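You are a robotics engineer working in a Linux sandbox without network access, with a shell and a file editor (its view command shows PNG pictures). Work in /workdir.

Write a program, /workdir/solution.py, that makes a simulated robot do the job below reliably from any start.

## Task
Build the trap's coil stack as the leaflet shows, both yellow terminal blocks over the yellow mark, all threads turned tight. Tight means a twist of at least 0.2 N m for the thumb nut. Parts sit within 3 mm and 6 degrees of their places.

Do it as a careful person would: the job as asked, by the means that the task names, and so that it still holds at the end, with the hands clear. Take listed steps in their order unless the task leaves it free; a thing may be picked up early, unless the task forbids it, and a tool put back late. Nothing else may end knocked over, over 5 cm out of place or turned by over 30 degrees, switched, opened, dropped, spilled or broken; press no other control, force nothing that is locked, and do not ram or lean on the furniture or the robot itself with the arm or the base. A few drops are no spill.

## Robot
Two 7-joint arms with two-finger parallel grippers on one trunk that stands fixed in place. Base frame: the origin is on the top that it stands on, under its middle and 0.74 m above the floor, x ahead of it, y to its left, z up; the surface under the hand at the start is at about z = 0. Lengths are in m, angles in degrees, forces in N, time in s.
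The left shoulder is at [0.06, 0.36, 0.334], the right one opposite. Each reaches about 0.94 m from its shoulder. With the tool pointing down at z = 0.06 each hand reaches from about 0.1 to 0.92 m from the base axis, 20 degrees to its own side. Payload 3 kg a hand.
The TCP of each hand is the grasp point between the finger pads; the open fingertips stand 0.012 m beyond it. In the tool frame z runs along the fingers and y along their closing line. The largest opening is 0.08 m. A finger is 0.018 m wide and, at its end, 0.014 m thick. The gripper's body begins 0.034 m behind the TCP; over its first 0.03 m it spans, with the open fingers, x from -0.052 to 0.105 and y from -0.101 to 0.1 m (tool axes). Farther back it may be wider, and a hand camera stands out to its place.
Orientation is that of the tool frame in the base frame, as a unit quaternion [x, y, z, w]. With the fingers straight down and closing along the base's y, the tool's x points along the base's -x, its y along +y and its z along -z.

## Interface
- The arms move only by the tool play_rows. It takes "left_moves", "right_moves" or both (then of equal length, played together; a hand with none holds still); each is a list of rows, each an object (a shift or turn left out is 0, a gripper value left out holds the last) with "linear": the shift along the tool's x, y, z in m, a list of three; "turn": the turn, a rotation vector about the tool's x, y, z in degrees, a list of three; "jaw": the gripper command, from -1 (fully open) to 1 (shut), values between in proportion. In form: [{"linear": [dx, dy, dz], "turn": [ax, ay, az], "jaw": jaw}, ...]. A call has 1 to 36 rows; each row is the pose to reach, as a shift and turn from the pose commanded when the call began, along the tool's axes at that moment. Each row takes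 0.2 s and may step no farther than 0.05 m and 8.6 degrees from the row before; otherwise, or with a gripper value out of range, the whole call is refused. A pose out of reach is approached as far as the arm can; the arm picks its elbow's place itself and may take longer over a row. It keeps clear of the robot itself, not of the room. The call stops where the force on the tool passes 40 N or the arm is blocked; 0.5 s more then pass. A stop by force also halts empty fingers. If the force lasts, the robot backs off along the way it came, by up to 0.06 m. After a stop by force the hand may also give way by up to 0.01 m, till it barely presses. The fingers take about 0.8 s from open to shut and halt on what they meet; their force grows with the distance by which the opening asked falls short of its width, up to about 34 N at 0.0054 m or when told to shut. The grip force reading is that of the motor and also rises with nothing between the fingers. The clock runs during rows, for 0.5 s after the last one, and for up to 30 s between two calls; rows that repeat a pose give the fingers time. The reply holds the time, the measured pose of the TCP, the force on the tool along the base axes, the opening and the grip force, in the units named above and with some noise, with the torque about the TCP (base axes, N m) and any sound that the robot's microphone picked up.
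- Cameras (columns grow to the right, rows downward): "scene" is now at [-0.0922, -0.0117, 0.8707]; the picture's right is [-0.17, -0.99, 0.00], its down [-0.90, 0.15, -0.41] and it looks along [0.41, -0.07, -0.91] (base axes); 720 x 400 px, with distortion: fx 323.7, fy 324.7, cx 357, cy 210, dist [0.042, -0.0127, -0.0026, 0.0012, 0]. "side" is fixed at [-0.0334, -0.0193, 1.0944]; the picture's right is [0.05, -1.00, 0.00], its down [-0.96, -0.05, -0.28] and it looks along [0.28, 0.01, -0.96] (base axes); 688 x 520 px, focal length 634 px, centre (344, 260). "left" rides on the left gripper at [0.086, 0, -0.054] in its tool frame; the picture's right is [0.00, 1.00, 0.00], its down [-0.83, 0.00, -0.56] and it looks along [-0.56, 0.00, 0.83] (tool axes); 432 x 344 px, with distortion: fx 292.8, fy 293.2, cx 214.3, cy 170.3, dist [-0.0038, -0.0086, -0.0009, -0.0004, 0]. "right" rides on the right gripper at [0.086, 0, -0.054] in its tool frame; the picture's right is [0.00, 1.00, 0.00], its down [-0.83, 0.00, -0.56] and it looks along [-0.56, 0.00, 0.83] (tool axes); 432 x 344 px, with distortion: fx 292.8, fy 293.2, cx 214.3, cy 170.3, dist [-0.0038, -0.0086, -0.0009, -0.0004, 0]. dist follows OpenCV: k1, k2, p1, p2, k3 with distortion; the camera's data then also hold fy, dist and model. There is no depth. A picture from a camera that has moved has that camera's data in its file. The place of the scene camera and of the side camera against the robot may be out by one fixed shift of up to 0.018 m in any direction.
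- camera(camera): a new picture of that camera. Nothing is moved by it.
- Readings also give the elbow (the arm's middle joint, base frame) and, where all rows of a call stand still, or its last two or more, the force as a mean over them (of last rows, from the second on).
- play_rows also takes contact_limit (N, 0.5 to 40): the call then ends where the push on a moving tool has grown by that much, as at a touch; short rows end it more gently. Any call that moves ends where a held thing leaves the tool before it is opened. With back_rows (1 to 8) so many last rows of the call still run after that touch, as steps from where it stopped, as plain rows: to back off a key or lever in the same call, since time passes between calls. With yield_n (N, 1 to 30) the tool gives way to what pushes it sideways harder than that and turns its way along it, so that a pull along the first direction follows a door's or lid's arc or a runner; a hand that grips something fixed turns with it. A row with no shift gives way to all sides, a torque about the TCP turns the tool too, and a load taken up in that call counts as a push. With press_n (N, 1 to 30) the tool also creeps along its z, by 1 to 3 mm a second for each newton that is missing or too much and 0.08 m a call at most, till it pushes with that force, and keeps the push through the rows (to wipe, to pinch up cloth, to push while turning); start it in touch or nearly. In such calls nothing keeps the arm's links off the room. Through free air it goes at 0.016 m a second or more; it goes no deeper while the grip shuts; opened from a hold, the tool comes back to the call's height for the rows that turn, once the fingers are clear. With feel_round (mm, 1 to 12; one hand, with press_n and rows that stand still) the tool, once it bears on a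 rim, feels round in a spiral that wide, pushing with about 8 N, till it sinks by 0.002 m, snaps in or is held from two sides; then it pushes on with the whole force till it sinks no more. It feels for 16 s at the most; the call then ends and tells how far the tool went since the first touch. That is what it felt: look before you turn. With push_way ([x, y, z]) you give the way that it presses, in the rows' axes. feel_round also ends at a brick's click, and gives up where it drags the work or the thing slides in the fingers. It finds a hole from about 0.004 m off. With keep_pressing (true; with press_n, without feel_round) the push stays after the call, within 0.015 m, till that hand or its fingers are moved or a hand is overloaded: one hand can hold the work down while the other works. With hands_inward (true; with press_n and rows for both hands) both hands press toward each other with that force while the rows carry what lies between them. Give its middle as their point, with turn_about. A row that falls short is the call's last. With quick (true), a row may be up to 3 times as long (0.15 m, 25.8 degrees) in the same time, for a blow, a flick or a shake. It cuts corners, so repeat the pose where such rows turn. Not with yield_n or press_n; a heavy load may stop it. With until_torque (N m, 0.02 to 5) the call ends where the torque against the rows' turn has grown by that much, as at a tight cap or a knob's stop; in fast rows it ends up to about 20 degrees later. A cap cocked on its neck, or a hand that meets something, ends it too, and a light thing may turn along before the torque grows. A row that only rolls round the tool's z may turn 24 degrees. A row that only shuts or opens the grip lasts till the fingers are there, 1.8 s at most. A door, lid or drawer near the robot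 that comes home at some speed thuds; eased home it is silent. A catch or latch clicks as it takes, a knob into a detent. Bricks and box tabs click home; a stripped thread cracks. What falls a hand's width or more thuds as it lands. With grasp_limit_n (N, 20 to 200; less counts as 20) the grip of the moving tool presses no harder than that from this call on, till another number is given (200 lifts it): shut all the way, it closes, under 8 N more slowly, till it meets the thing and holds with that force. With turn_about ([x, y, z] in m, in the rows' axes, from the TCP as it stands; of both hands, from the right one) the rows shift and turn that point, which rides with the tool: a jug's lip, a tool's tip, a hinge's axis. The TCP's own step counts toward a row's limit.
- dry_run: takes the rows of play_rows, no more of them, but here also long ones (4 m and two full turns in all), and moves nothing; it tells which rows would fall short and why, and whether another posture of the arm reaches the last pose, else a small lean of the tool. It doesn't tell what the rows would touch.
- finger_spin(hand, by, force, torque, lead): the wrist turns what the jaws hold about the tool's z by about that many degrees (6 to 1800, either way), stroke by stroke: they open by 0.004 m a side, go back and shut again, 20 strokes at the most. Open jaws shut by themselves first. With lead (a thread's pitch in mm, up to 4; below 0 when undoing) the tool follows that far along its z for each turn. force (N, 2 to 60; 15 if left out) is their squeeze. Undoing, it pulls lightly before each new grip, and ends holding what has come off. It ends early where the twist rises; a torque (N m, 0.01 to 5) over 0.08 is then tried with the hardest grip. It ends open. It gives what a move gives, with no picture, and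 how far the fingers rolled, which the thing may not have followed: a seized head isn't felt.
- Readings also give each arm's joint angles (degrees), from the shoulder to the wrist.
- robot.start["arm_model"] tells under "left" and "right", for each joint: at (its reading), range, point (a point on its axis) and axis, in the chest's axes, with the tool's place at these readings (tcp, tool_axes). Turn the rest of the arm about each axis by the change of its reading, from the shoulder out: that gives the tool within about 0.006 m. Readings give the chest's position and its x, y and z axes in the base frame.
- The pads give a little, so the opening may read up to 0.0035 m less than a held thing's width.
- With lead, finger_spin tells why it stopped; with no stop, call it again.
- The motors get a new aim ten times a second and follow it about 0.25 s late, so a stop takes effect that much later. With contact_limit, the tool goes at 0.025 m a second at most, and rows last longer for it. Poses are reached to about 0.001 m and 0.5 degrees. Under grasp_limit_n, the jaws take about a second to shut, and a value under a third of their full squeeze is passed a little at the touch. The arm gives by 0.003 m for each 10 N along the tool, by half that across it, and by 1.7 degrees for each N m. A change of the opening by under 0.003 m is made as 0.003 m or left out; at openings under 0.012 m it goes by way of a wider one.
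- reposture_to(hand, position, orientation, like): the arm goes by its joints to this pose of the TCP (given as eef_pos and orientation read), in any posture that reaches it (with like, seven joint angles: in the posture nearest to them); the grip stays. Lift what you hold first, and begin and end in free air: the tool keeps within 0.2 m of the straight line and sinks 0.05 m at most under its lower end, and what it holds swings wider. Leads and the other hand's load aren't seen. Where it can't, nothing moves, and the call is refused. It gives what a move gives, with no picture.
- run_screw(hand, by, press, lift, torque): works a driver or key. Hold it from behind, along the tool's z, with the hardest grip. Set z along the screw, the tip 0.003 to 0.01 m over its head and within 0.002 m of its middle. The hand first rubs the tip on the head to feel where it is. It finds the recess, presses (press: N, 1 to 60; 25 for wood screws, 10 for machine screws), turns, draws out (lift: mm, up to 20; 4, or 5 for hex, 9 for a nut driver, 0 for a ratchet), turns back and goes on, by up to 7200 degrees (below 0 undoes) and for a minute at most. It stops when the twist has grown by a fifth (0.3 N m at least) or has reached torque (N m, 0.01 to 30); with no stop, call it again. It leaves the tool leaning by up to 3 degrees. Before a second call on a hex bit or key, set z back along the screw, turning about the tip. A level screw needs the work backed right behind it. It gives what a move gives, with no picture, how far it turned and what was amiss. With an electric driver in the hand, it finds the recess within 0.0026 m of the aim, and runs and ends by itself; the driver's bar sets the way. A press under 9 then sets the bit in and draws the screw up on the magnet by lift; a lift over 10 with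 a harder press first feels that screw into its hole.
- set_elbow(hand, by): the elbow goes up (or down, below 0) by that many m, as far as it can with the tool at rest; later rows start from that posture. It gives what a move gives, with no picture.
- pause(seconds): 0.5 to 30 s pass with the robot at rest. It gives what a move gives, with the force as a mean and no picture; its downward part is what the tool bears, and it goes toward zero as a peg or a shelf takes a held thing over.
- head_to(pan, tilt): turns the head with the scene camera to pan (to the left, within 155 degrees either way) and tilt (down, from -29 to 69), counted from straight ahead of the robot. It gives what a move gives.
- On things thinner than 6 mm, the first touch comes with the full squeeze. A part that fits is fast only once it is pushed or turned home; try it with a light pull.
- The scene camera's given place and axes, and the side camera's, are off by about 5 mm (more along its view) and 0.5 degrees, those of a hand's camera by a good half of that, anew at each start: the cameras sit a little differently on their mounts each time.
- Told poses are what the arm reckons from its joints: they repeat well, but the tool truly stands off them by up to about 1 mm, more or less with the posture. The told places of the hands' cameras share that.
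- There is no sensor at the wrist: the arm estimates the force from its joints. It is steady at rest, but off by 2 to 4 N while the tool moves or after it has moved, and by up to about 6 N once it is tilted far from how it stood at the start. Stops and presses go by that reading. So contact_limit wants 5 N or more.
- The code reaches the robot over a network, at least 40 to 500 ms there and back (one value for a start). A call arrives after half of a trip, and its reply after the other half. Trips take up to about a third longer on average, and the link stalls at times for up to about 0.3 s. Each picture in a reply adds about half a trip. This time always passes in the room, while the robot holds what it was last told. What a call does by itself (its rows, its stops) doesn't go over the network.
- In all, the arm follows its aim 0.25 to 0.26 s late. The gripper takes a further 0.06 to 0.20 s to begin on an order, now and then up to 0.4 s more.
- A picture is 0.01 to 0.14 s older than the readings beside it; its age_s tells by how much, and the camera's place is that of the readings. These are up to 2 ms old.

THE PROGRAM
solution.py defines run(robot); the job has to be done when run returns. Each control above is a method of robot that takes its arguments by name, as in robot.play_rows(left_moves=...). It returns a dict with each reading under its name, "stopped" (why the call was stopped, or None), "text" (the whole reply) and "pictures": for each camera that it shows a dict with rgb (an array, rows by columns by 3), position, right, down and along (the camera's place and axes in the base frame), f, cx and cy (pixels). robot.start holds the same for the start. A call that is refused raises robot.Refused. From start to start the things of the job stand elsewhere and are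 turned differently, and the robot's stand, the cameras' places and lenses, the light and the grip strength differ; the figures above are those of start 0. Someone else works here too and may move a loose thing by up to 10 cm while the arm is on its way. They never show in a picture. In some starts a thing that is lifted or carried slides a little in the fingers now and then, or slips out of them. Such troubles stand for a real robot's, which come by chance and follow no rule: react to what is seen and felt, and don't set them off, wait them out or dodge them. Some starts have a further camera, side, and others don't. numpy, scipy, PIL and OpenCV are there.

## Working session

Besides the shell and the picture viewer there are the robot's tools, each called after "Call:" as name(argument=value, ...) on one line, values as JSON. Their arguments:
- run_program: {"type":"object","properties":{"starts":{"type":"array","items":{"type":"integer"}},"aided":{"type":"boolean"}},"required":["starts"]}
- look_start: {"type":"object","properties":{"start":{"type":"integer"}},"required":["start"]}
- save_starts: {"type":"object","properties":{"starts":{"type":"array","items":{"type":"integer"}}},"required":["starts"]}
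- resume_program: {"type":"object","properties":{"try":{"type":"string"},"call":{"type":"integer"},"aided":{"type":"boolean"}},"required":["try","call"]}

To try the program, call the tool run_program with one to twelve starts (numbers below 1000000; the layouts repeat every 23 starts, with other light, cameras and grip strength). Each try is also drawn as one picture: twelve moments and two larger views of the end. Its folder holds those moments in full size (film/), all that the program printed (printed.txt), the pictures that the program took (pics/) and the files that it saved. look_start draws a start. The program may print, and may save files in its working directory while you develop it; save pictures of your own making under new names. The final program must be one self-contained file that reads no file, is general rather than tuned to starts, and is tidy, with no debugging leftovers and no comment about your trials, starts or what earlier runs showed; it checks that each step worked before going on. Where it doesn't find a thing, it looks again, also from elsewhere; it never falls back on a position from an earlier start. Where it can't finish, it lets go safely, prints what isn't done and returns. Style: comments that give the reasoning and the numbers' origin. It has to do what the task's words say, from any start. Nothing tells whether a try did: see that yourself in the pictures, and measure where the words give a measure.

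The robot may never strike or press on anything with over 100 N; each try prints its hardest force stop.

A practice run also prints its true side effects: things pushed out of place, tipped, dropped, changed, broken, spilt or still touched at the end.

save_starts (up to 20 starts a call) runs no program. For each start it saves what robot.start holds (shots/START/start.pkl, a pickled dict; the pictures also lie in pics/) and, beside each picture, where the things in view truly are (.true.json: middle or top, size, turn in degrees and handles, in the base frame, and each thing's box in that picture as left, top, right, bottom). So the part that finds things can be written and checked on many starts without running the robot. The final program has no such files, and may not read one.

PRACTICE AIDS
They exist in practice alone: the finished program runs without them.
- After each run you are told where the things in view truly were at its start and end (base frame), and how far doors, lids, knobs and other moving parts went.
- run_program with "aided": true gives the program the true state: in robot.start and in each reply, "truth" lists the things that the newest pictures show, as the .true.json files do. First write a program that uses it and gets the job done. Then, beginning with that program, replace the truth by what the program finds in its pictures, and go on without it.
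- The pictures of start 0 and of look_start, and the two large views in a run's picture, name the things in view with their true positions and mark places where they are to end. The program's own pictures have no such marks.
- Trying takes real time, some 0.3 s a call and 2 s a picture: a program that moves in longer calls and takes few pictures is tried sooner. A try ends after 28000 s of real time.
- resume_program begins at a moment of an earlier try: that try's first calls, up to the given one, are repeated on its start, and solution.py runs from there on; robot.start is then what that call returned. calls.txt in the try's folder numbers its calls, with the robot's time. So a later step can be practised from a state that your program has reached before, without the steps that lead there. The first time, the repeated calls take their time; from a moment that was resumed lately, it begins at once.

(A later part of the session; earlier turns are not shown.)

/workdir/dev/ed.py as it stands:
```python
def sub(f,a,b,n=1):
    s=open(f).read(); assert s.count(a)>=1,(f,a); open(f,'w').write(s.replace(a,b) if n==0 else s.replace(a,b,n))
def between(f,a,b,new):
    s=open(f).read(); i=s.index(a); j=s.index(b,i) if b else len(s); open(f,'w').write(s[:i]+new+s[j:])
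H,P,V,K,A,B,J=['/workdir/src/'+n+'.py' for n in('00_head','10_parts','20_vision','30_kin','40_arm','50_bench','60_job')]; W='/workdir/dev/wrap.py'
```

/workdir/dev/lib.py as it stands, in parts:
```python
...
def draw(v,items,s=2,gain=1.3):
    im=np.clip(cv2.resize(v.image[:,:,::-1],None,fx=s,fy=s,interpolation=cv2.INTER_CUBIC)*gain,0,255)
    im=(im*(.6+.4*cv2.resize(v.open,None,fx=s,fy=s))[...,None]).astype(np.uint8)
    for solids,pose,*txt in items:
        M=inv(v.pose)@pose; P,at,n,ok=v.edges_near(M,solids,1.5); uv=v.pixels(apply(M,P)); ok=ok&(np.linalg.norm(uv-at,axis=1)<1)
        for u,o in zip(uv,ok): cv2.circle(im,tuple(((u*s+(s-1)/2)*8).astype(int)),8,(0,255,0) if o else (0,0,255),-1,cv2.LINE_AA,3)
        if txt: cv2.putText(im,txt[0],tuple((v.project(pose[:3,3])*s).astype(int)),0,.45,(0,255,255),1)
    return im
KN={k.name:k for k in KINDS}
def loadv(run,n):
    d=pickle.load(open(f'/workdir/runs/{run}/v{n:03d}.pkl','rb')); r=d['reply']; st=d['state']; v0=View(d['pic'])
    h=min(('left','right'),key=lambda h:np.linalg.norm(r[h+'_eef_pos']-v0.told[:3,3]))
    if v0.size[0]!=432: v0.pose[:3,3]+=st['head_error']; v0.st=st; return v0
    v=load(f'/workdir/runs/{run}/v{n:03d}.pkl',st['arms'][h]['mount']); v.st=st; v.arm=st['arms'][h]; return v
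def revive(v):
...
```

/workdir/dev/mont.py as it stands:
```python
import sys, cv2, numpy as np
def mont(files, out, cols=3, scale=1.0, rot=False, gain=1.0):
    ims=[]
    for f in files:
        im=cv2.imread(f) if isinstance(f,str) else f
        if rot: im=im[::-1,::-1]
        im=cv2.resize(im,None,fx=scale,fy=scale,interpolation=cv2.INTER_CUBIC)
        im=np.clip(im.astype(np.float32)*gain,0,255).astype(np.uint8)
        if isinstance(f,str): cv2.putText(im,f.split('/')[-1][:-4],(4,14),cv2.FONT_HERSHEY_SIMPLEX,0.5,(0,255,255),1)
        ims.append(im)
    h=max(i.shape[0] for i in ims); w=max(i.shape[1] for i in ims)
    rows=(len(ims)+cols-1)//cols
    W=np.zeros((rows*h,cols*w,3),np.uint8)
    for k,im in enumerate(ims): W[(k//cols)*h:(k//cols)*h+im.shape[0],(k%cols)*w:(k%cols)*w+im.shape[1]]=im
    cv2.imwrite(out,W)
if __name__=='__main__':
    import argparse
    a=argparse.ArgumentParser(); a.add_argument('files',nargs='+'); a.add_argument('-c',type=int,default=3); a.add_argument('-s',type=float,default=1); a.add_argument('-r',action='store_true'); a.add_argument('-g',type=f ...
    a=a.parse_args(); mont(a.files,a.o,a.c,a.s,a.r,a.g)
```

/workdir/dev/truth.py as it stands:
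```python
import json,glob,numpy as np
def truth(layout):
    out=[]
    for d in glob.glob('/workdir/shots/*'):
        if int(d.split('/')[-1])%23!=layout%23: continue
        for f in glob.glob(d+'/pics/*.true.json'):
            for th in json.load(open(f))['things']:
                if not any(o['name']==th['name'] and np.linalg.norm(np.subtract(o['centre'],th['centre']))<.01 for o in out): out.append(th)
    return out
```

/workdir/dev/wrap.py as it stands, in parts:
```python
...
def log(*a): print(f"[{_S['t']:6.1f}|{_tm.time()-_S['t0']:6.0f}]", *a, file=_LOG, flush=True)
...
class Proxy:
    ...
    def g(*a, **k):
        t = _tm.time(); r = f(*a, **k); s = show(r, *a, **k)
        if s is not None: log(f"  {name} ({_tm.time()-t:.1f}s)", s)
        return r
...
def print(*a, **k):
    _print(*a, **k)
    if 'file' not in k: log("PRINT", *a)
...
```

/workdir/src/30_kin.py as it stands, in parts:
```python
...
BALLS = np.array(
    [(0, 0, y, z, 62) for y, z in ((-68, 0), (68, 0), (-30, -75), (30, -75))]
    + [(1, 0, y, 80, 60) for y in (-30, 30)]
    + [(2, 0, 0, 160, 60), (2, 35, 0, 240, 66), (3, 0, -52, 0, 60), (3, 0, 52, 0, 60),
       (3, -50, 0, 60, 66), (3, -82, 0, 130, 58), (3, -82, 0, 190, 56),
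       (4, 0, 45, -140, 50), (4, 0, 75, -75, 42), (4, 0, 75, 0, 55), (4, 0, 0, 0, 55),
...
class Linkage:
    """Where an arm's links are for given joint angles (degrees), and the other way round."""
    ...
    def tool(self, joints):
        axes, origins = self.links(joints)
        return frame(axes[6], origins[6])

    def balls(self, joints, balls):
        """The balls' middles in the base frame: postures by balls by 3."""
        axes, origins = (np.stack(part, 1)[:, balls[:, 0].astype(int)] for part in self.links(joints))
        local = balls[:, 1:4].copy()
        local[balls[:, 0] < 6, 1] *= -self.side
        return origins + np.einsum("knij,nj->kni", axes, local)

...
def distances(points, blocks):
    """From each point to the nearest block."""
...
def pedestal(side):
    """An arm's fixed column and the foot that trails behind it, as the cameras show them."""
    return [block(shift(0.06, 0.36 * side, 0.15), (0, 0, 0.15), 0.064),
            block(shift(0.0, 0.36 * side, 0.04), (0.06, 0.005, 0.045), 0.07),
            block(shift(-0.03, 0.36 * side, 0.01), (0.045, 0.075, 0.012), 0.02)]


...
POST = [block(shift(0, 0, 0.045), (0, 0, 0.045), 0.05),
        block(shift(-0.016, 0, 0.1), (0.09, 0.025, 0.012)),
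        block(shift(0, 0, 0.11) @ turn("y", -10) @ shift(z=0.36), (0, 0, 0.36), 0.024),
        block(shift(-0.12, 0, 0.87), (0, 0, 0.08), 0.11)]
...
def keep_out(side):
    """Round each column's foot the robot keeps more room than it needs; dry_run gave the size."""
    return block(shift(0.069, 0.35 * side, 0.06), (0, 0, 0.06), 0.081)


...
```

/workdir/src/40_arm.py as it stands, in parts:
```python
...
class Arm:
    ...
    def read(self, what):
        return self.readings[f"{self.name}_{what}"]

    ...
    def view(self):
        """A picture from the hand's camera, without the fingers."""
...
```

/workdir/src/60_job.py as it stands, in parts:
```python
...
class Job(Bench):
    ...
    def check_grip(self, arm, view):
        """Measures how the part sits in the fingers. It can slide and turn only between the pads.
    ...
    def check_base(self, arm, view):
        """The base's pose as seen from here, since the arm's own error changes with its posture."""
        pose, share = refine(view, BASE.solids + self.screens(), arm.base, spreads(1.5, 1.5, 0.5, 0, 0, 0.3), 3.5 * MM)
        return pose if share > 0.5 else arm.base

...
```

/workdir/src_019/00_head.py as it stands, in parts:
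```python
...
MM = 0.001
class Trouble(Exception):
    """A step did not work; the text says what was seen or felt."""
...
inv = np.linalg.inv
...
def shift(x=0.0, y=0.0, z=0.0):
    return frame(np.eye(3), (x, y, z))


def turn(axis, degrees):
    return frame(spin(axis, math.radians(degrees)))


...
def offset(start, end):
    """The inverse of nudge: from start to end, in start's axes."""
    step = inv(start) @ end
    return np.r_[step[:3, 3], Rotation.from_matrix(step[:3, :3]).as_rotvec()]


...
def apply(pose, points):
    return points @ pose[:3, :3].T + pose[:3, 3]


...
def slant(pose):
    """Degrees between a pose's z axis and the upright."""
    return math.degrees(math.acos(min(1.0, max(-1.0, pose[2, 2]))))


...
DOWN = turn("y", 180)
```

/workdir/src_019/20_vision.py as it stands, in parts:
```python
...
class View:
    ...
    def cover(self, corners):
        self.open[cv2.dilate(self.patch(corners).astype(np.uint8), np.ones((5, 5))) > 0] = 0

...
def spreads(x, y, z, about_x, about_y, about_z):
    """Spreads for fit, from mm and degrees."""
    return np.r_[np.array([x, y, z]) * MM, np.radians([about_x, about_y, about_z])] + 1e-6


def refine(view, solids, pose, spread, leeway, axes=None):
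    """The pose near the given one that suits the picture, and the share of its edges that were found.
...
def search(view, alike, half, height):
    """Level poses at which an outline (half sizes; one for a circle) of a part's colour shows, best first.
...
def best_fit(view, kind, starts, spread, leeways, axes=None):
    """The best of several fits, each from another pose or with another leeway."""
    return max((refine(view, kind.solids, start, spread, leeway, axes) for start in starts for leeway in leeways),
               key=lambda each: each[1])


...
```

View /tmp/g.png

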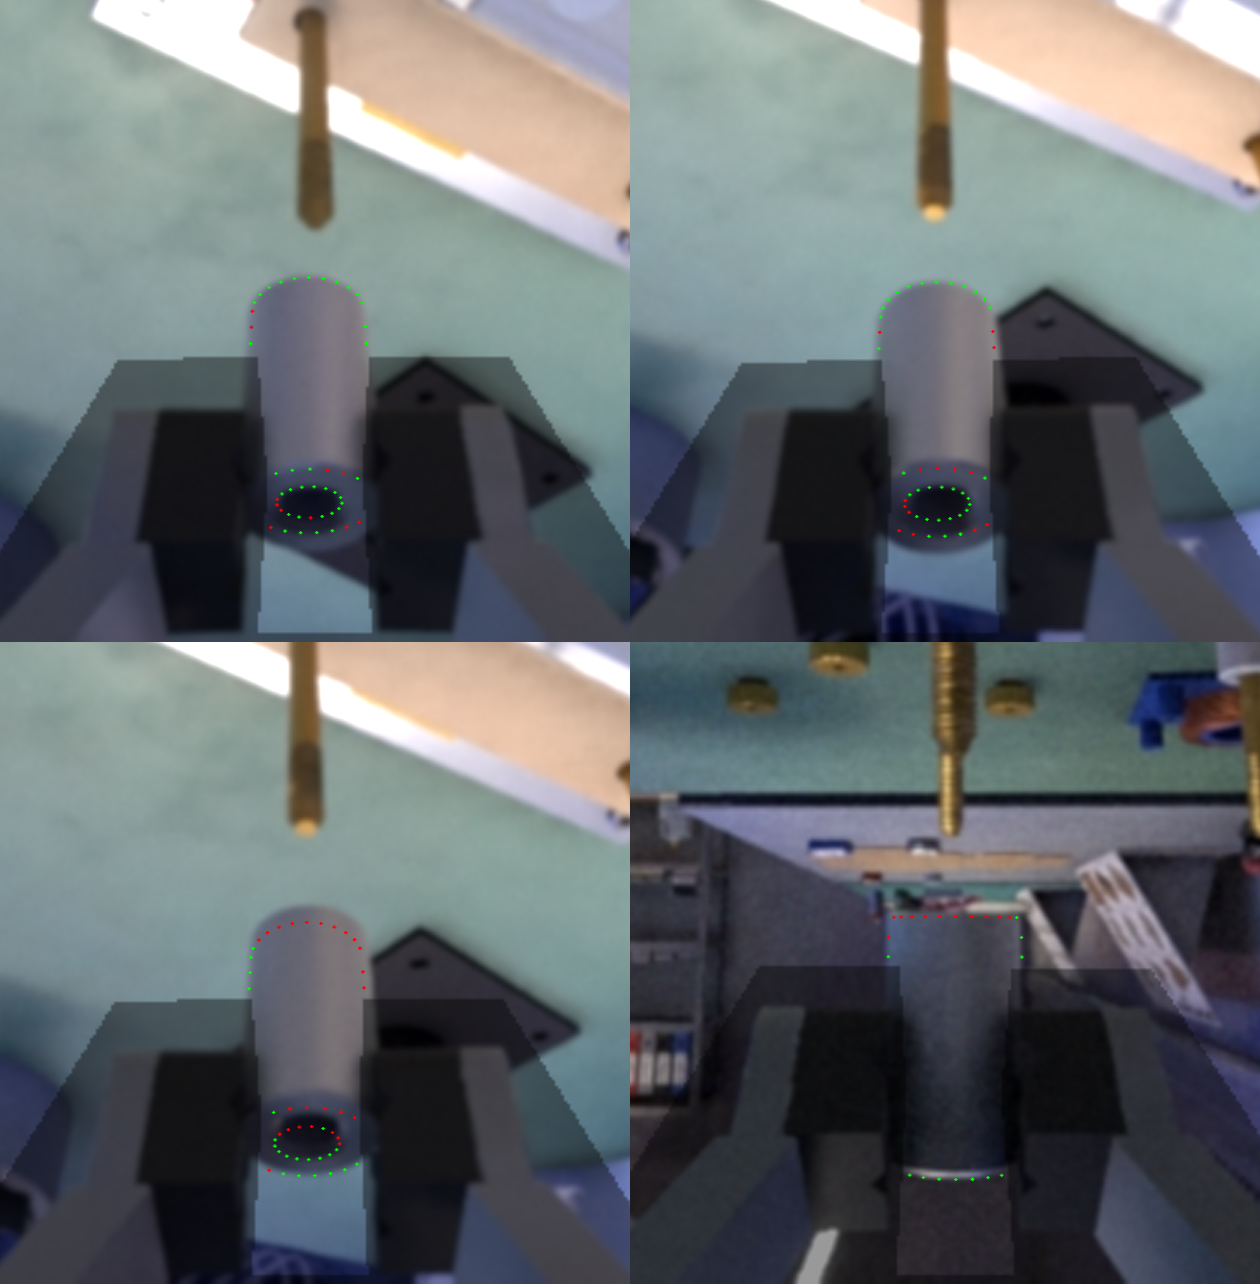

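```bash
cd /workdir/dev; f=../runs/020_start128/log.txt; sed -n 56,76p $f | cut -c1-200; cat > t_grip.py <<'EOF'
exec(open('lib.py').read())
import re
rows=[]
for d in sorted(glob.glob('/workdir/runs/0[12][90]_*')):
    L=open(d+'/log.txt').read().split('\n')
    for i,l in enumerate(L):
        if ' grip ' in l and 'share~' in l or 'cannot be made out' in l:
            k=max(j for j in range(i) if ' camera ' in L[j]); n=int(re.search(r'#(\d+)',L[k]).group(1))
            v=loadv(os.path.basename(d),n); kn,hp=v.arm['held']; kind=KN[kn]
            grooved=not kind.period and slant(DOWN@hp)<5
            spread=spreads(0.15,0.3,2,0.3,0.3,0) if grooved else spreads(2,0.3,1,0.3,1.5,0.7)
            p,s=refine(v,kind.solids,v.tool@hp,spread,2.5*MM,v.tool)
            six=lambda p:(offset(np.eye(4),inv(v.tool)@p@inv(hp))*[1e3,1e3,1e3,57.3,57.3,57.3]).round(1)
            if s<0.6 or np.abs(six(p)).max()>2.5: print(os.path.basename(d),n,kn,'G' if grooved else '-',f'{s:.2f}',six(p),'=>',l.split(']',1)[1][7+len(kn):][:60], '|', 'ANEW' if any('aiming anew' in x for x in L[i:i+10]) else '')
EOF
python t_grip.py
```

```text
[ 107.7|   165] #40 repost r  p=[350.1 192.5 168.7] F=[0.1, -0.5, -0.9] gap=30.7/44.0 dq=0.2 q=[ 38.  27.  26. 110. -16.  46.  -8.]  
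[ 110.1|   169] #41 repost r  p=[349.5 -50.1 146.6] F=[-1.0, -0.9, -0.1] gap=30.7/44.0 dq=1.3 q=[ 29.  -1.  18. 152.   0.  29. -43.]  
[ 110.1|   171] #42 camera right
[ 110.1|   172]   grip cell cradle [-0.09 -0.11 -0.42 -0.21  0.39 -0.31] share~0.65
[ 110.1|   172]   refine check_base [-0.56  0.11  0.1   0.   -0.    0.1 ] share 0.97
[ 112.2|   174] #43 play_r r  p=[349.7 -49.9 131.7] F=[-0.4, -1.8, 0.9] gap=30.7/43.9   
[ 114.0|   176] #44 play_r r {'contact_limit': 7} p=[349.8 -50.  119.8] F=[0.2, -2.5, 0.6] gap=30.7/43.9   
[ 119.0|   184] #45 play_r r {'contact_limit': 12} p=[349.5 -49.9  54.4] F=[0.1, -1.4, 2.3] gap=30.7/43.8   
[ 120.4|   188] #46 play_r r  p=[349.7 -50.   53.4] F=[0.6, -1.1, 0.0] gap=45.7/0.0   row 1: the force on the tool passed its limit at 40 N (the readings are from after the stop)
[ 122.2|   193] #47 play_r r  p=[349.  -50.1 146.9] F=[0.0, -1.5, 0.5] gap=42.8/0.0   
[ 122.2|   194] #48 camera right
[ 122.2|   194]   refine check_base [-0.51  0.28  0.03  0.   -0.   -0.02] share 0.95
[ 122.2|   194]   refine sits [ 0.84  0.17  0.09  0.09 -0.04  0.02] share 0.78
[ 122.2|   194]   choose_pick (0.1s) right glass cell at [342.82 359.7 ] tilt 0 cost 1.04
[ 124.5|   196] #49 play_r r  p=[349.1 -50.1 146.4] F=[0.0, -1.6, 0.6] gap=36.7/0.0   
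[ 128.3|   199] #50 repost r  p=[342.7 359.4  94.2] F=[0.4, -1.8, 0.4] gap=36.7/0.0 dq=1.9 q=[ 62.  59.  11.  62. -11.  60.  19.]  
[ 128.3|   201] #51 camera right
[ 128.3|   202]   note (0.7s) cell 342.9,362.1,53 m0.63
[ 131.7|   205] #52 play_r r  p=[342.4 362.   59.4] F=[0.7, -2.3, -0.5] gap=36.7/0.1   
[ 134.8|   208] #53 play_r r {'contact_limit': 7} p=[342.8 361.9  24.9] F=[-0.5, -2.8, 0.1] gap=36.7/0.2   
[ 137.6|   210] #54 play_r r {'grasp_limit_n': 20} p=[342.8 361.9  25. ] F=[-0.4, -2.8, 0.1] gap=0.0/26.7   
019_start123 147 blue coil - 0.48 [0.5 0.2 0.3 0.  0.8 0.3] => l [ 0.6   0.18  2.94 -0.12 -0.29 -1.68] share~0.74 | 
019_start126 185 clamp plate - 0.58 [ 0.6  0.3 -2.1  0.  -0.6  0. ] => e [-1.04  0.63 -1.77  0.12 -0.1   0.09] share~0.70 | 
019_start127 244 clamp plate - 0.42 [-0.1 -0.3  1.1  0.1 -1.3 -0.2] => n: the clamp plate cannot be made out in the fingers. | 
019_start129 162 clamp plate - 0.49 [ 0.5  0.7 -1.  -0.3  0.   1.3] => e [-1.32  0.45  0.28 -0.1  -0.75  2.63] share~0.61 | 
019_start130 81 glass cell - 0.50 [-0.9 -0.2  1.6 -0.   1.   0.1] => l [-5.85 -0.4  -0.56  0.14  0.78 -0.49] share~0.65 | 
019_start133 43 cell cradle - 0.71 [-0.5  0.1  2.9 -0.2 -0.   0.3] => e [-0.47  0.13  2.94 -0.17 -0.02  0.27] share~0.66 | 
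019_start133 92 glass cell - 0.47 [ 0.2  0.2  0.9 -0.1 -0.4  0.1] => l [ 1.74  0.03  2.06 -0.01 -6.42  0.44] share~0.63 | ANEW
019_start134 32 red coil - 0.47 [ 0.4 -0.  -0.1 -0.   0.  -0.1] => l [-0.07 -0.12  5.78 -0.07 -1.54 -0.16] share~0.75 | 
020_start118 188 clamp plate - 0.24 [ 0.5 -0.1 -0.9 -0.1 -0.8 -0.4] => n: the clamp plate cannot be made out in the fingers. | 
020_start118 203 clamp plate - 0.51 [ 0.3  0.9 -0.1 -0.1 -1.2  0.1] => e [ 0.27  0.86 -0.07 -0.12 -1.21  0.13] share~0.49 | 
020_start119 110 spacer sleeve G 0.52 [-0.   0.  -0.6  0.   0.1  0. ] => e [-3.98 -0.22  0.88 -0.08  7.1  -0.  ] share~0.63 | 
020_start121 170 clamp plate - 0.73 [ 1.1 -0.1  0.  -0.4 -0.4  2.8] => e [ 1.12 -0.08  0.02 -0.44 -0.35  2.81] share~0.71 | 
020_start122 47 cell cradle - 0.72 [-0.6  0.   3.6 -0.1 -0.3  0.1] => e [-0.57  0.03  3.62 -0.14 -0.29  0.07] share~0.65 | 
020_start125 26 red coil - 0.33 [ 0.4 -0.2  0.1  0.2 -1.1 -0.8] => l [ 0.09 -0.15  4.38 -0.1  -1.78  1.33] share~0.52 | 
020_start127 65 glass cell - 0.51 [ 0.8  0.5  0.2 -0.  -0.9 -0.2] => l [-4.28  0.22 -1.03 -0.03  1.09 -0.03] share~0.66 | 
020_start127 197 clamp plate - 0.54 [ 0.5  0.5 -1.1  0.3 -0.1 -2. ] => e [-0.58  0.27  1.55  0.14  5.51 -2.4 ] share~0.65 | 
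020_start128 118 spacer sleeve G 0.59 [-0.  -0.5 -1.7  0.3 -0.  -0. ] => e [-8.96 -0.64  4.77  0.35  7.1   0.02] share~0.68 | ANEW
020_start128 135 spacer sleeve - 0.77 [ 1.1  0.2  0.6 -0.1  2.6 -0.1] => e [ 1.08  0.17  0.55 -0.11  2.63 -0.08] share~0.69 | ANEW
020_start136 30 red coil - 0.43 [ 0.2  0.1  0.9 -0.1  0.3  0.3] => l [-0.37  0.31  3.63 -0.02 -0.37 -0.98] share~0.71 | 
020_start136 135 spacer sleeve - 0.59 [-1.3 -0.2 -0.3  0.2  1.4  0.3] => e [-1.35 -0.23 -0.34  0.2   1.42  0.26] share~0.50 | 
020_start137 52 red coil - 0.43 [ 0.3 -0.1  0.3 -0.1 -0.7 -1.1] => l [-0.69 -0.51  6.09  0.13 -0.31  1.7 ] share~0.73 | 
```

```bash
cd /workdir/dev; cat > t_g2.py <<'EOF'
exec(open('lib.py').read())
ims=[]
for r,n in (('020_start118',188),('020_start118',203),('019_start127',244),('020_start125',26)):
    v=loadv(r,n); kn,hp=v.arm['held']
    ims.append(draw(v,[(KN[kn].solids,v.tool@hp)],1.5,1.6))
cv2.imwrite('/tmp/g.png',np.vstack([np.hstack(ims[:2]),np.hstack(ims[2:])]))
EOF
python t_g2.py; f=../runs/020_start118/log.txt; n=$(grep -n "#188" $f | cut -d: -f1); sed -n "$((n-14)),$((n+32))p" $f | cut -c1-170
```

```text
[ 333.1|   522] #178 play_r l  p=[ 299.7 -100.7  145.9] F=[-0.1, -1.0, -0.5] gap=55.0/0.0   
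[ 333.1|   522]   route (0.0s) 3 postures
[ 334.3|   523] #179 repost l  p=[ 299.3 -100.6  225.8] F=[-0.5, -1.8, -0.4] gap=55.0/0.1 dq=0.6 q=[  41.    3.   22.  132.   -2.   45. -116.]  
[ 336.5|   526] #180 repost l  p=[ 208.6 -290.9   87.4] F=[0.0, -0.3, 1.2] gap=55.0/0.1 dq=0.8 q=[ 39.  51.  45.  97. -45.  52. -80.]  
[ 336.5|   527] #181 camera left
[ 336.5|   527]   note (0.5s) clamp 207.9,-296.2,72 m0.52
[ 338.6|   529] #182 play_r l  p=[ 208.  -296.1   53.6] F=[-0.7, -1.1, 0.3] gap=55.0/0.1   
[ 341.5|   532] #183 play_r l {'contact_limit': 7} p=[ 208.2 -296.1   18.4] F=[-0.6, -2.1, 0.9] gap=55.0/0.0   
[ 343.1|   535] #184 play_r l {'grasp_limit_n': 200} p=[ 208.1 -296.    18.4] F=[-0.4, -2.2, 0.9] gap=39.8/29.8   
[ 344.6|   539] #185 play_r l  p=[ 208.3 -295.8   88.1] F=[0.6, -1.3, -4.1] gap=39.7/29.8   
[ 344.6|   539]   choose_entry (0.0s) cost 1.84 turn 180 drop 0.0
[ 344.6|   539]   route (0.0s) 3 postures
[ 345.8|   541] #186 repost l  p=[ 208.6 -296.2  167.9] F=[-0.3, -1.9, -1.4] gap=39.8/29.9 dq=0.3 q=[ 37.  44.  49.  96. -38.  58. -84.]  
[ 347.7|   545] #187 repost l  p=[ 299.8 -100.4  147.4] F=[-1.2, -2.0, 1.6] gap=39.8/30.1 dq=1.9 q=[ 43.  13.  20. 134.  -8.  34. -97.]  
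[ 347.7|   546] #188 camera left
[ 347.7|   547] PRINT Trying again: the clamp plate cannot be made out in the fingers.
[ 350.4|   551] #189 play_r l  p=[ 299.4 -100.6  157.9] F=[-1.5, -1.1, -2.9] gap=39.8/30.2   
[ 350.4|   553]   choose_pick (1.5s) left clamp plate at [ 360. -360.] tilt 0 cost 1.38
[ 354.9|   560] #190 repost l  p=[ 360.  -360.3   88.8] F=[-0.6, -0.7, -2.1] gap=39.8/29.9 dq=0.9 q=[ 61.  62.  11.  58. -11.  61. -18.]  
[ 356.1|   561] #191 play_r l  p=[ 360.1 -359.9   53.5] F=[0.6, -0.1, -1.1] gap=39.8/30.6   
[ 359.2|   566] #192 play_r l {'contact_limit': 7} p=[ 360.  -360.9   21.2] F=[0.0, -0.9, 1.6] gap=39.8/29.4   row 12: TOUCH
[ 360.3|   567] #193 play_r l  p=[ 360.8 -360.    21.2] F=[-0.8, -1.8, 0.4] gap=54.8/0.0   
[ 361.8|   569] #194 play_r l  p=[ 360.  -359.2   88.8] F=[0.0, -0.5, -0.2] gap=54.8/0.1   
[ 361.8|   570]   choose_pick (1.5s) left clamp plate at [ 360. -360.] tilt 0 cost 1.25
[ 364.1|   572] #195 repost l  p=[ 360.3 -360.4   88.4] F=[-0.1, 0.2, -0.2] gap=54.8/0.1 dq=0.7 q=[ 61.  62.  11.  58. -11.  61. -18.]  
[ 364.1|   573] #196 camera left
[ 364.1|   574]   note (0.7s) clamp 360.2,-361.8,162 m0.53; nut 492.9,-407.5,-0 m0.66
[ 366.1|   575] #197 play_r l  p=[ 360.7 -362.1   53. ] F=[-0.3, -0.2, 0.0] gap=54.8/0.0   
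[ 369.1|   577] #198 play_r l {'contact_limit': 7} p=[ 360.7 -362.6   18.6] F=[-0.5, -0.3, 0.8] gap=54.8/0.0   
[ 370.9|   580] #199 play_r l {'grasp_limit_n': 200} p=[ 360.6 -362.2   18.7] F=[-0.4, -0.8, 0.3] gap=39.8/30.1   
[ 372.4|   582] #200 play_r l  p=[ 360.2 -361.6   87.7] F=[0.0, -0.8, -2.4] gap=39.8/30.4   
[ 372.4|   582]   choose_entry (0.0s) cost 1.97 turn 180 drop 0.0
[ 372.4|   582]   route (0.0s) 3 postures
[ 373.6|   584] #201 repost l  p=[ 361.3 -360.9  167.7] F=[-0.5, -1.3, -2.6] gap=39.8/30.4 dq=0.2 q=[ 61.  56.  11.  56. -10.  68. -22.]  
[ 376.7|   590] #202 repost l  p=[ 299.9 -100.7  146.2] F=[0.0, -2.0, -1.3] gap=39.8/30.0 dq=2.1 q=[ 43.  13.  20. 134.  -8.  34. -97.]  
[ 376.7|   591] #203 camera left
[ 376.7|   592]   grip clamp plate [ 0.27  0.86 -0.07 -0.12 -1.21  0.13] share~0.49
[ 376.7|   593]   refine check_base [ 0.56  0.44 -0.35 -0.    0.   -0.12] share 0.92
[ 379.5|   596] #204 play_r l  p=[ 299.  -100.8  131.5] F=[-1.0, -0.8, -1.6] gap=39.8/30.0   
[ 381.0|   599] #205 play_r l {'contact_limit': 7} p=[ 299.4 -100.7  125.3] F=[-0.3, -1.0, -1.2] gap=39.8/30.2   row 4: TOUCH
[ 382.1|   601] #206 play_r l {'contact_limit': 7} p=[ 299.5 -100.7  125.3] F=[-0.7, -1.9, -1.2] gap=39.8/30.1   row 2: TOUCH
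[ 388.2|   617] #207 play_r l {'press_n': 8, 'feel_round': 4, 'push_way': [-0.018615200915272356, 0.0036271164424282703, 0.999820142986326]} p=[ 298.3 -100.3  109.4] F=[-
[ 389.1|   622] #208 play_r l {'contact_limit': 12} p=[ 298.2 -100.5  109.3] F=[-0.3, -1.8, 3.1] gap=39.8/30.1   
[ 391.1|   630] #209 play_r l  p=[ 298.2 -100.4  109.3] F=[-0.2, -2.3, 0.5] gap=54.8/0.1   
[ 392.2|   631] #210 play_r l  p=[298.1 -99.7 145.9] F=[0.6, -0.1, -1.0] gap=54.8/0.1   
[ 392.2|   632] #211 camera left
[ 392.2|   632]   refine check_base [ 0.75  0.2  -0.43  0.   -0.    0.07] share 0.87
```

View /tmp/g.png

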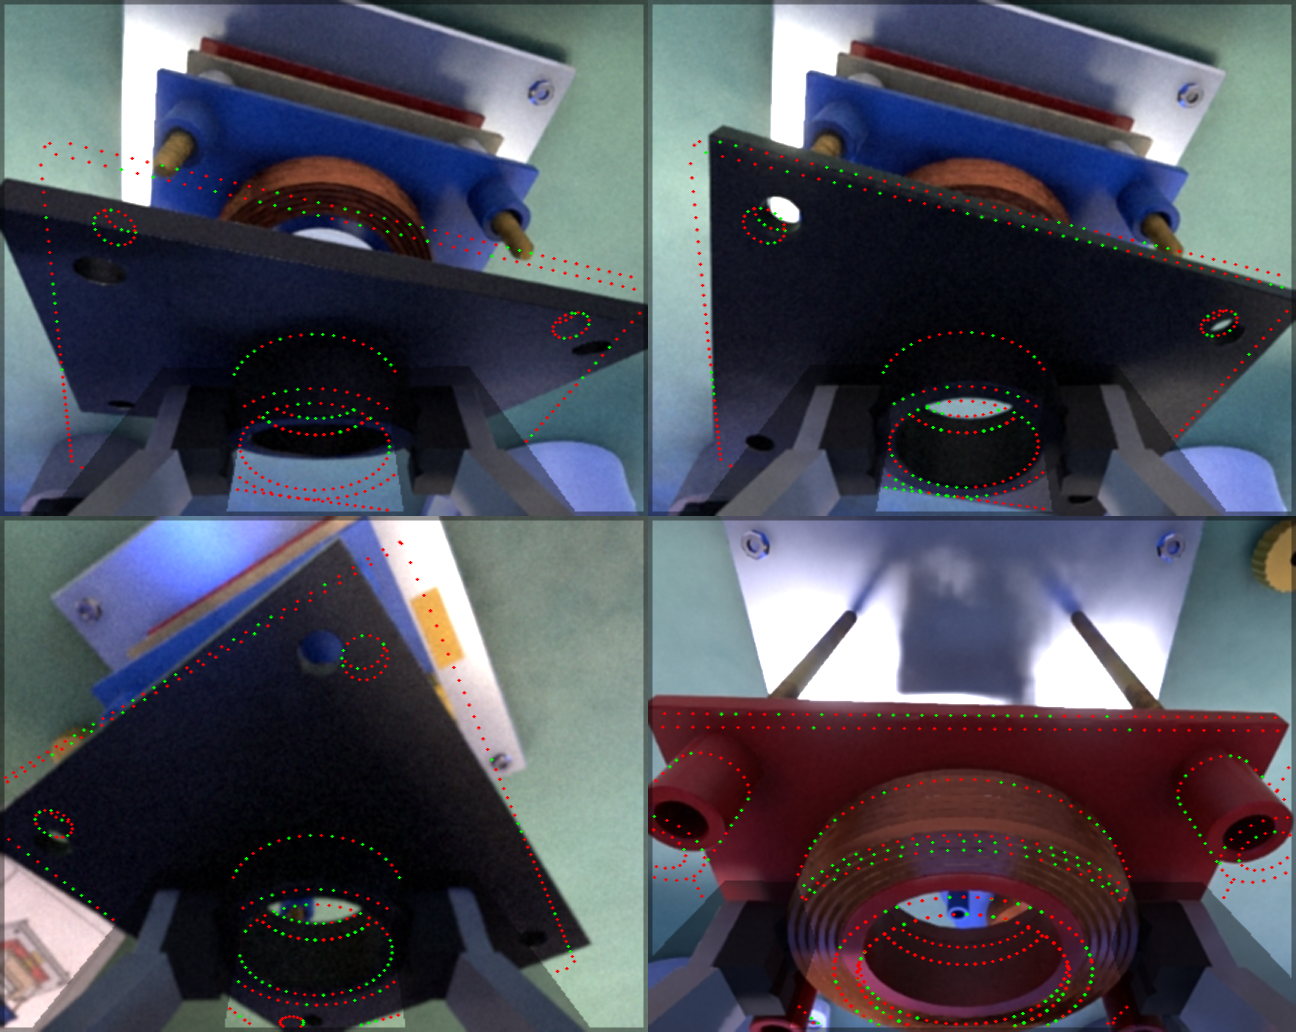

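```bash
cd /workdir; cat > /tmp/e3.py <<'EOF'
exec(open('/workdir/dev/ed.py').read())
between(J,'    def check_grip(','    def check_base(','''    def check_grip(self, arm, view):
        """Measures how the part sits in the fingers. It can slide and turn only between the pads.

        It may have slid farther than a fit reaches, so the fit may start from several places. A round
        part is tried only along its axis: from this near, too many other poses look nearly right."""
        tool, held, kind = arm.pose(), arm.held, arm.held.kind
        grooved = not kind.period and slant(DOWN @ held.pose) < 5  # the pads' grooves centre it
        spread = spreads(0.15, 0.3, 2, 0.3, 0.3, 0) if grooved else spreads(2, 0.3, 1, 0.3, 1.5, 0.7)
        pose, share = refine(view, kind.solids, tool @ held.pose, spread, 2.5 * MM, tool)
        if share < 0.6:
            slips = [np.eye(4)] + [slip for way in (-1, 1) if kind.period for slip in (
                *(shift(way * x * MM) for x in (4, 9)), *(turn("y", way * pitch) for pitch in (4, 9, 15, 22)),
                turn("z", way * 5))]
            starts = [tool @ slip @ held.pose @ shift(z=z * MM) for slip in slips for z in (3, 0, -4, -8)]
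            rough, _ = best_fit(view, kind, starts, spread, [2.5 * MM], tool)
            other = refine(view, kind.solids, rough, spread, 2.5 * MM, tool)
            if other[1] > share + 0.1:
                pose, share = other
        if share < 0.45:
            raise Trouble(f"the {kind.name} cannot be made out in the fingers")
        held.pose = inv(tool) @ pose
        view.cover(apply(pose, kind.corners))

''')
EOF
python /tmp/e3.py; cd dev; cat > t_grip2.py <<'EOF'
exec(open('lib.py').read())
cases="""019_start123 147,019_start126 185,019_start127 244,019_start129 162,019_start130 81,019_start133 92,019_start134 32,020_start118 188,020_start118 203,020_start119 110,020_start125 26,020_start127 65,020_start127 197,020_start128 118,020_start136 30,020_start136 135,020_start137 52"""
ims=[]
for c in cases.split(','):
    r,n=c.split(); v=loadv(r,int(n)); j=revive(v); a=j.active; hp=a.held.pose.copy(); t=time.time(); op=v.open.copy()
    try: j.check_grip(a,v)
    except Trouble as e: print(c,e); continue
    v.open=op; s=refine(v,a.held.kind.solids,v.tool@a.held.pose,spreads(0,0,0,0,0,0),.001,v.tool)[1]
    print(c,a.held.kind.name,(offset(np.eye(4),a.held.pose@inv(hp))*[1e3,1e3,1e3,57.3,57.3,57.3]).round(1),round(s,2),round(time.time()-t,1))
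    ims.append(draw(v,[(a.held.kind.solids,v.tool@a.held.pose)],1,1.6))
while len(ims)%4: ims.append(ims[0]*0)
cv2.imwrite('/tmp/g.png',np.vstack([np.hstack(ims[k:k+4]) for k in range(0,len(ims),4)]))
EOF
python t_grip2.py
```

```text
019_start123 147 blue coil [ 0.6  0.2  2.9 -0.1 -0.3 -1.7] 0.76 6.6
019_start126 185 clamp plate [-1.1  0.7 -1.7  0.2 -0.1  0.1] 0.76 2.0
019_start127 244 clamp plate [-0.2 -0.4  1.2  0.3 -0.2 -6.4] 0.75 2.2
019_start129 162 clamp plate [-1.1  0.8 -0.1 -0.1 -0.   2.8] 0.81 2.2
019_start130 81 glass cell [-3.1 -0.2 -1.2  0.   4.2 -0.2] 0.87 1.0
019_start133 92 glass cell [ 2.   0.   1.8 -0.  -6.3  0.4] 0.71 1.1
019_start134 32 red coil [-0.1 -0.1  5.8 -0.1 -1.5 -0.2] 0.77 6.4
020_start118 188 clamp plate [-3.   0.5  3.7  0.1 20.5  2.8] 0.76 2.2
020_start118 203 clamp plate [ 0.4  0.9 -0.4 -0.1 -0.4  2.8] 0.8 2.1
020_start119 110 spacer sleeve [-0.   0.  -0.6  0.   0.1  0. ] 0.52 0.1
020_start125 26 red coil [-0.5 -0.1  6.  -0.1  0.7  1.3] 0.68 6.5
020_start127 65 glass cell [-3.9  0.3 -1.3 -0.   1.3 -0.2] 0.86 1.0
020_start127 197 clamp plate [ 0.5  0.2 -1.2 -0.   0.2 -3.6] 0.84 2.2
020_start128 118 spacer sleeve [ 0.  -0.7 -1.9  0.4  0.1 -0. ] 0.72 0.1
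020_start136 30 red coil [-0.4  0.3  3.6 -0.  -0.4 -1. ] 0.74 6.2
020_start136 135 spacer sleeve [-1.3 -0.2 -0.3  0.2  1.4  0.3] 0.61 0.1
020_start137 52 red coil [-0.7 -0.5  6.1  0.1 -0.3  1.7] 0.73 6.4
```

```bash
cd /workdir; sed -i 's/        if share < 0.6:\n            slips/X/' src/60_job.py; python - <<'EOF'
exec(open('/workdir/dev/ed.py').read())
sub(J,'''        if share < 0.6:
            slips''','''        if share < 0.7:
            slips''')
EOF
cd dev; cat t_dq2.py | head -40; cat > t_ref.py <<'EOF'
exec(open('lib.py').read())
import re
L=Linkage(1); R=Linkage(-1)
def feat(lk,q):
    m=lk.balls(q[None],BALLS)[0]; r=BALLS[:,4]; out=[]
    for name,bl in (('post',POST),('own',pedestal(lk.side)+[keep_out(lk.side)]),('other',pedestal(-lk.side)+[keep_out(-lk.side)])):
        d=distances(m,bl)-r
        if name=='own': d[BALLS[:,0]<3]=9
        if name=='post': d[BALLS[:,0]<1]=9
        out.append(f'{name} {d.min()*1e3:.0f}(b{d.argmin()})')
    h=m[:,2]-r; out.append(f'low link {h[BALLS[:,0]<6].min()*1e3:.0f}')
    return ' '.join(out)
seen=set()
for d in sorted(glob.glob('/workdir/runs/020_*')):
    side=1
    for l in open(d+'/log.txt'):
        m=re.search(r'#\d+ \w+ ([lr]) ',l)
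        if m: side=1 if m.group(1)=='l' else -1
        if 'REFUSED' in l:
            a,b=[np.array(x.split(),float) for x in re.findall(r'\[([-\d\. ]+)\]',l.split('REFUSED')[1])]
            key=(d,tuple(b))
            if key in seen: continue
            seen.add(key); print(os.path.basename(d),side,a,b,feat(Linkage(side),b))
        if 'DRY' in l: print(os.path.basename(d),l[:200].strip())
EOF
python t_ref.py
```

```text
from lib import *
import re
rows=[]
for f in sorted(glob.glob('/workdir/runs/019*/log.txt')+glob.glob('/workdir/runs/02*/log.txt')):
    last={}; h=None; L=open(f).read().split('\n')
    for i,l in enumerate(L):
        m=re.search(r'#\d+ (repost|play_r|finger) (\w) ',l)
        if m: h=m[2]
        if m and m[1]!='repost': last[h]=None if 'contact' in l or True else None
        m=re.search(r'repost (\w) .*dq=([\d.]+) q=\[([^\]]*)\]',l)
        if m:
            q=np.array(m[3].split(),float)
            if last.get(m[1]) is not None and float(m[2])<12: rows.append((f.split('/')[-2],m[1],float(m[2]),last[m[1]],q))
            last[m[1]]=q if float(m[2])<5 else None
        m=re.search(r'REFUSED.*\[([^\]]*)\] -> \[([^\]]*)\]',l)
        if m: rows.append((f.split('/')[-2],h,-1,np.array(m[1].split(),float),np.array(m[2].split(),float)))
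K=Linkage(-1)
def feat(a,b):
    path=np.linspace(a,b,41); ax,o=K.links(path); tr=o[6]
    d=tr[-1]-tr[0]; t=np.clip((tr-tr[0])@d/(d@d+1e-9),0,1); dev=np.linalg.norm(tr-tr[0]-t[:,None]*d,axis=1).max()
    sink=tr[[0,-1],2].min()-tr[:,2].min()
    tilt=np.degrees(np.arccos(-ax[6][:,2,2]))
    sp=Space(K,[],[],.04); B=K.balls(path,sp.hand); r=sp.hand[:,4]; link=sp.hand[:,0]
    post=[(distances(B[:,link>=1],[p])-r[link>=1]).min() for p in POST]
    th,it=sp.room(path)
    w=np.hypot(*(o[4]-K.shoulder)[:,:2].T)
    return np.r_[dev*1e3,sink*1e3,tilt.max(),np.array(post)*1e3,it.min()*1e3,w.min()*1e3,np.abs(a-b).max(),tr[:,2].min()*1e3]
F=np.array([feat(r[3],r[4]) for r in rows]); ok=np.array([r[2]>=0 for r in rows])
names='dev sink tilt foot plate bar head self wrist span zmin'.split()
print(names); print(ok.sum()); print(np.percentile(F[ok],[0,1,5,50,95,99,100],axis=0).round(0))
seen=set()
for r,f in zip(rows,F):
    if r[2]<0 and tuple(r[4]) not in seen: seen.add(tuple(r[4])); print(r[0][9:],r[3].astype(int),r[4].astype(int),f.round(0).astype(int))
print('-----')
def feat2(a,b):
    path=np.linspace(a,b,21); ax,o=K.links(path)
    sp=Space(K,[],[],.04); B=K.balls(path,sp.hand); r=sp.hand[:,4]; link=sp.hand[:,0]
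    d=distances(B,[POST[2]])-r; h=distances(B,[POST[3]])-r
    # least distance of link axes to the post's axis
    def seg(p,q):
020_start118 [ 140.1|   213] DRY left hand would fall short: row 2 (row 2: the arm would meet the robot's body; short by 0.004 m and 0.0 degrees; no clear posture reaches the last pose from here; it does
020_start118 -1 [-74.  12.  59. 158. 147. -18.  31.] [-21.  -1.  37. 155.  77.  12.  15.] post 237(b9) own 204(b16) other 532(b1) low link 197
020_start118 -1 [  -1.    8.  -54.  161. -157.  -16.   13.] [ -5. -21.  10. 165. -45.  18. -14.] post 192(b9) own 113(b15) other 527(b1) low link 197
020_start118 -1 [  -1.    8.  -54.  161. -157.  -16.   13.] [  -3.   -7.  -22.  163. -101.    1.   -0.] post 261(b5) own 89(b15) other 527(b1) low link 197
020_start119 -1 [  28.   14.  -62.  157. -141.  -20.  -10.] [ 26.   6. -19. 148. -70.  12.  -4.] post 262(b5) own 168(b14) other 535(b1) low link 197
020_start119 -1 [-85.   9.  59. 160. 152. -17.  16.] [-27.  -7.  38. 160.  80.  13.   5.] post 217(b9) own 177(b16) other 535(b1) low link 197
020_start120 [ 222.8|   363] DRY right hand would fall short: row 2 (row 2: the arm would meet the robot's body; short by 0.036 m and 0.0 degrees; no clear posture reaches the last pose from here; it doe
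020_start120 [ 222.8|   364] DRY right hand would fall short: row 1, 2 (row 1: the arm would meet the robot's body; short by 0.008 m and 3.0 degrees; no clear posture reaches the last pose from here; it
020_start120 [ 222.8|   364] DRY right hand would fall short: row 1, 2 (row 1: the arm would meet the robot's body; short by 0.008 m and 3.0 degrees; no clear posture reaches the last pose from here; it
020_start120 [ 229.4|   376] DRY right hand would fall short: row 1, 2 (row 1: the arm would meet the robot's body; short by 0.013 m and 0.0 degrees; no clear posture reaches the last pose from here; it
020_start120 [ 229.4|   376] DRY right hand would fall short: row 1, 2 (row 1: the arm would meet the robot's body; short by 0.02 m and 8.0 degrees; no clear posture reaches the last pose from here; it d
020_start120 [ 229.4|   377] DRY right hand would fall short: row 2 (row 2: the arm would meet the robot's body; short by 0.035 m and 0.0 degrees; no clear posture reaches the last pose from here; it doe
020_start120 [ 237.0|   388] DRY right hand would fall short: row 1, 2 (row 1: the arm would meet the robot's body; short by 0.017 m and 0.0 degrees; no clear posture reaches the last pose from here; it
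020_start120 [ 237.0|   388] DRY right hand would fall short: row 1, 2 (row 1: the arm would meet the robot's body; short by 0.021 m and 9.0 degrees; no clear posture reaches the last pose from here)
020_start120 [ 237.0|   389] DRY right hand would fall short: row 1, 2 (row 1: the arm would meet the robot's body; short by 0.003 m and 1.0 degrees; no clear posture reaches the last pose from here; it
020_start120 [ 252.2|   413] DRY right hand would fall short: row 1, 2 (row 1: the arm would meet the robot's body; short by 0.022 m and 0.0 degrees; no clear posture reaches the last pose from here)
020_start120 [ 252.2|   414] DRY right hand would fall short: row 1, 2 (row 1: the arm would meet the robot's body; short by 0.021 m and 9.0 degrees; no clear posture reaches the last pose from here; it
020_start120 [ 268.8|   440] DRY right hand would fall short: row 1, 2 (row 1: the arm would meet the robot's body; short by 0.021 m and 0.0 degrees; no clear posture reaches the last pose from here; it
020_start120 [ 268.8|   440] DRY right hand would fall short: row 1, 2 (row 1: the arm would meet the robot's body; short by 0.018 m and 8.0 degrees; no clear posture reaches the last pose from here; it
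020_start120 -1 [  12.   12.  -60.  158. -145.  -19.  -22.] [ 22.   2. -23. 160. -70.   4. -12.] post 263(b5) own 106(b15) other 532(b1) low link 197
020_start122 1 [ 13.  -9.  15. 163.   5.  26.  54.] [  0. -47.   0. 114.   0. 113.   0.] post 208(b9) own 272(b8) other 527(b1) low link 197
020_start122 -1 [  -8.   16.  -62.  156. -139.  -22. -109.] [-17. -15.   6. 162. -37.  14. -82.] post 218(b9) own 136(b15) other 530(b1) low link 197
020_start122 -1 [  -8.   16.  -62.  156. -139.  -22. -109.] [-13.   0. -28. 159. -88.  -4. -95.] post 267(b5) own 108(b15) other 529(b1) low link 197
020_start128 1 [  3.  -2.  45. 138.   3.  43. -82.] [ 32.  72.  67.  85. -69.  70. -41.] post 201(b14) own 212(b8) other 17(b25) low link 197
020_start128 1 [ 29.  46.  52.  94. -52.  62. -40.] [ 28.  83.  78.  84. -82.  79. -84.] post 209(b14) own 205(b8) other 25(b25) low link 197
020_start128 1 [ 28.  72.  73.  73. -86.  68. -83.] [ 32.  72.  67.  85. -69.  70. -71.] post 201(b14) own 212(b8) other 16(b25) low link 197
020_start128 1 [ 24.  63.  56.  79. -56.  59. -16.] [ 31.  76.  70.  83. -73.  73. -56.] post 209(b14) own 209(b8) other 20(b25) low link 197
020_start135 -1 [-67.  14.  60. 157. 143. -20.  28.] [-18.  -5.  38. 158.  76.  11.  11.] post 215(b9) own 188(b16) other 531(b1) low link 197
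020_start137 1 [ -7.  -8.  18. 126.  31.  57.  -4.] [-38. -26. 108. 116.  -1.  63. -32.] post 46(b11) own 263(b9) other 133(b21) low link 197
```

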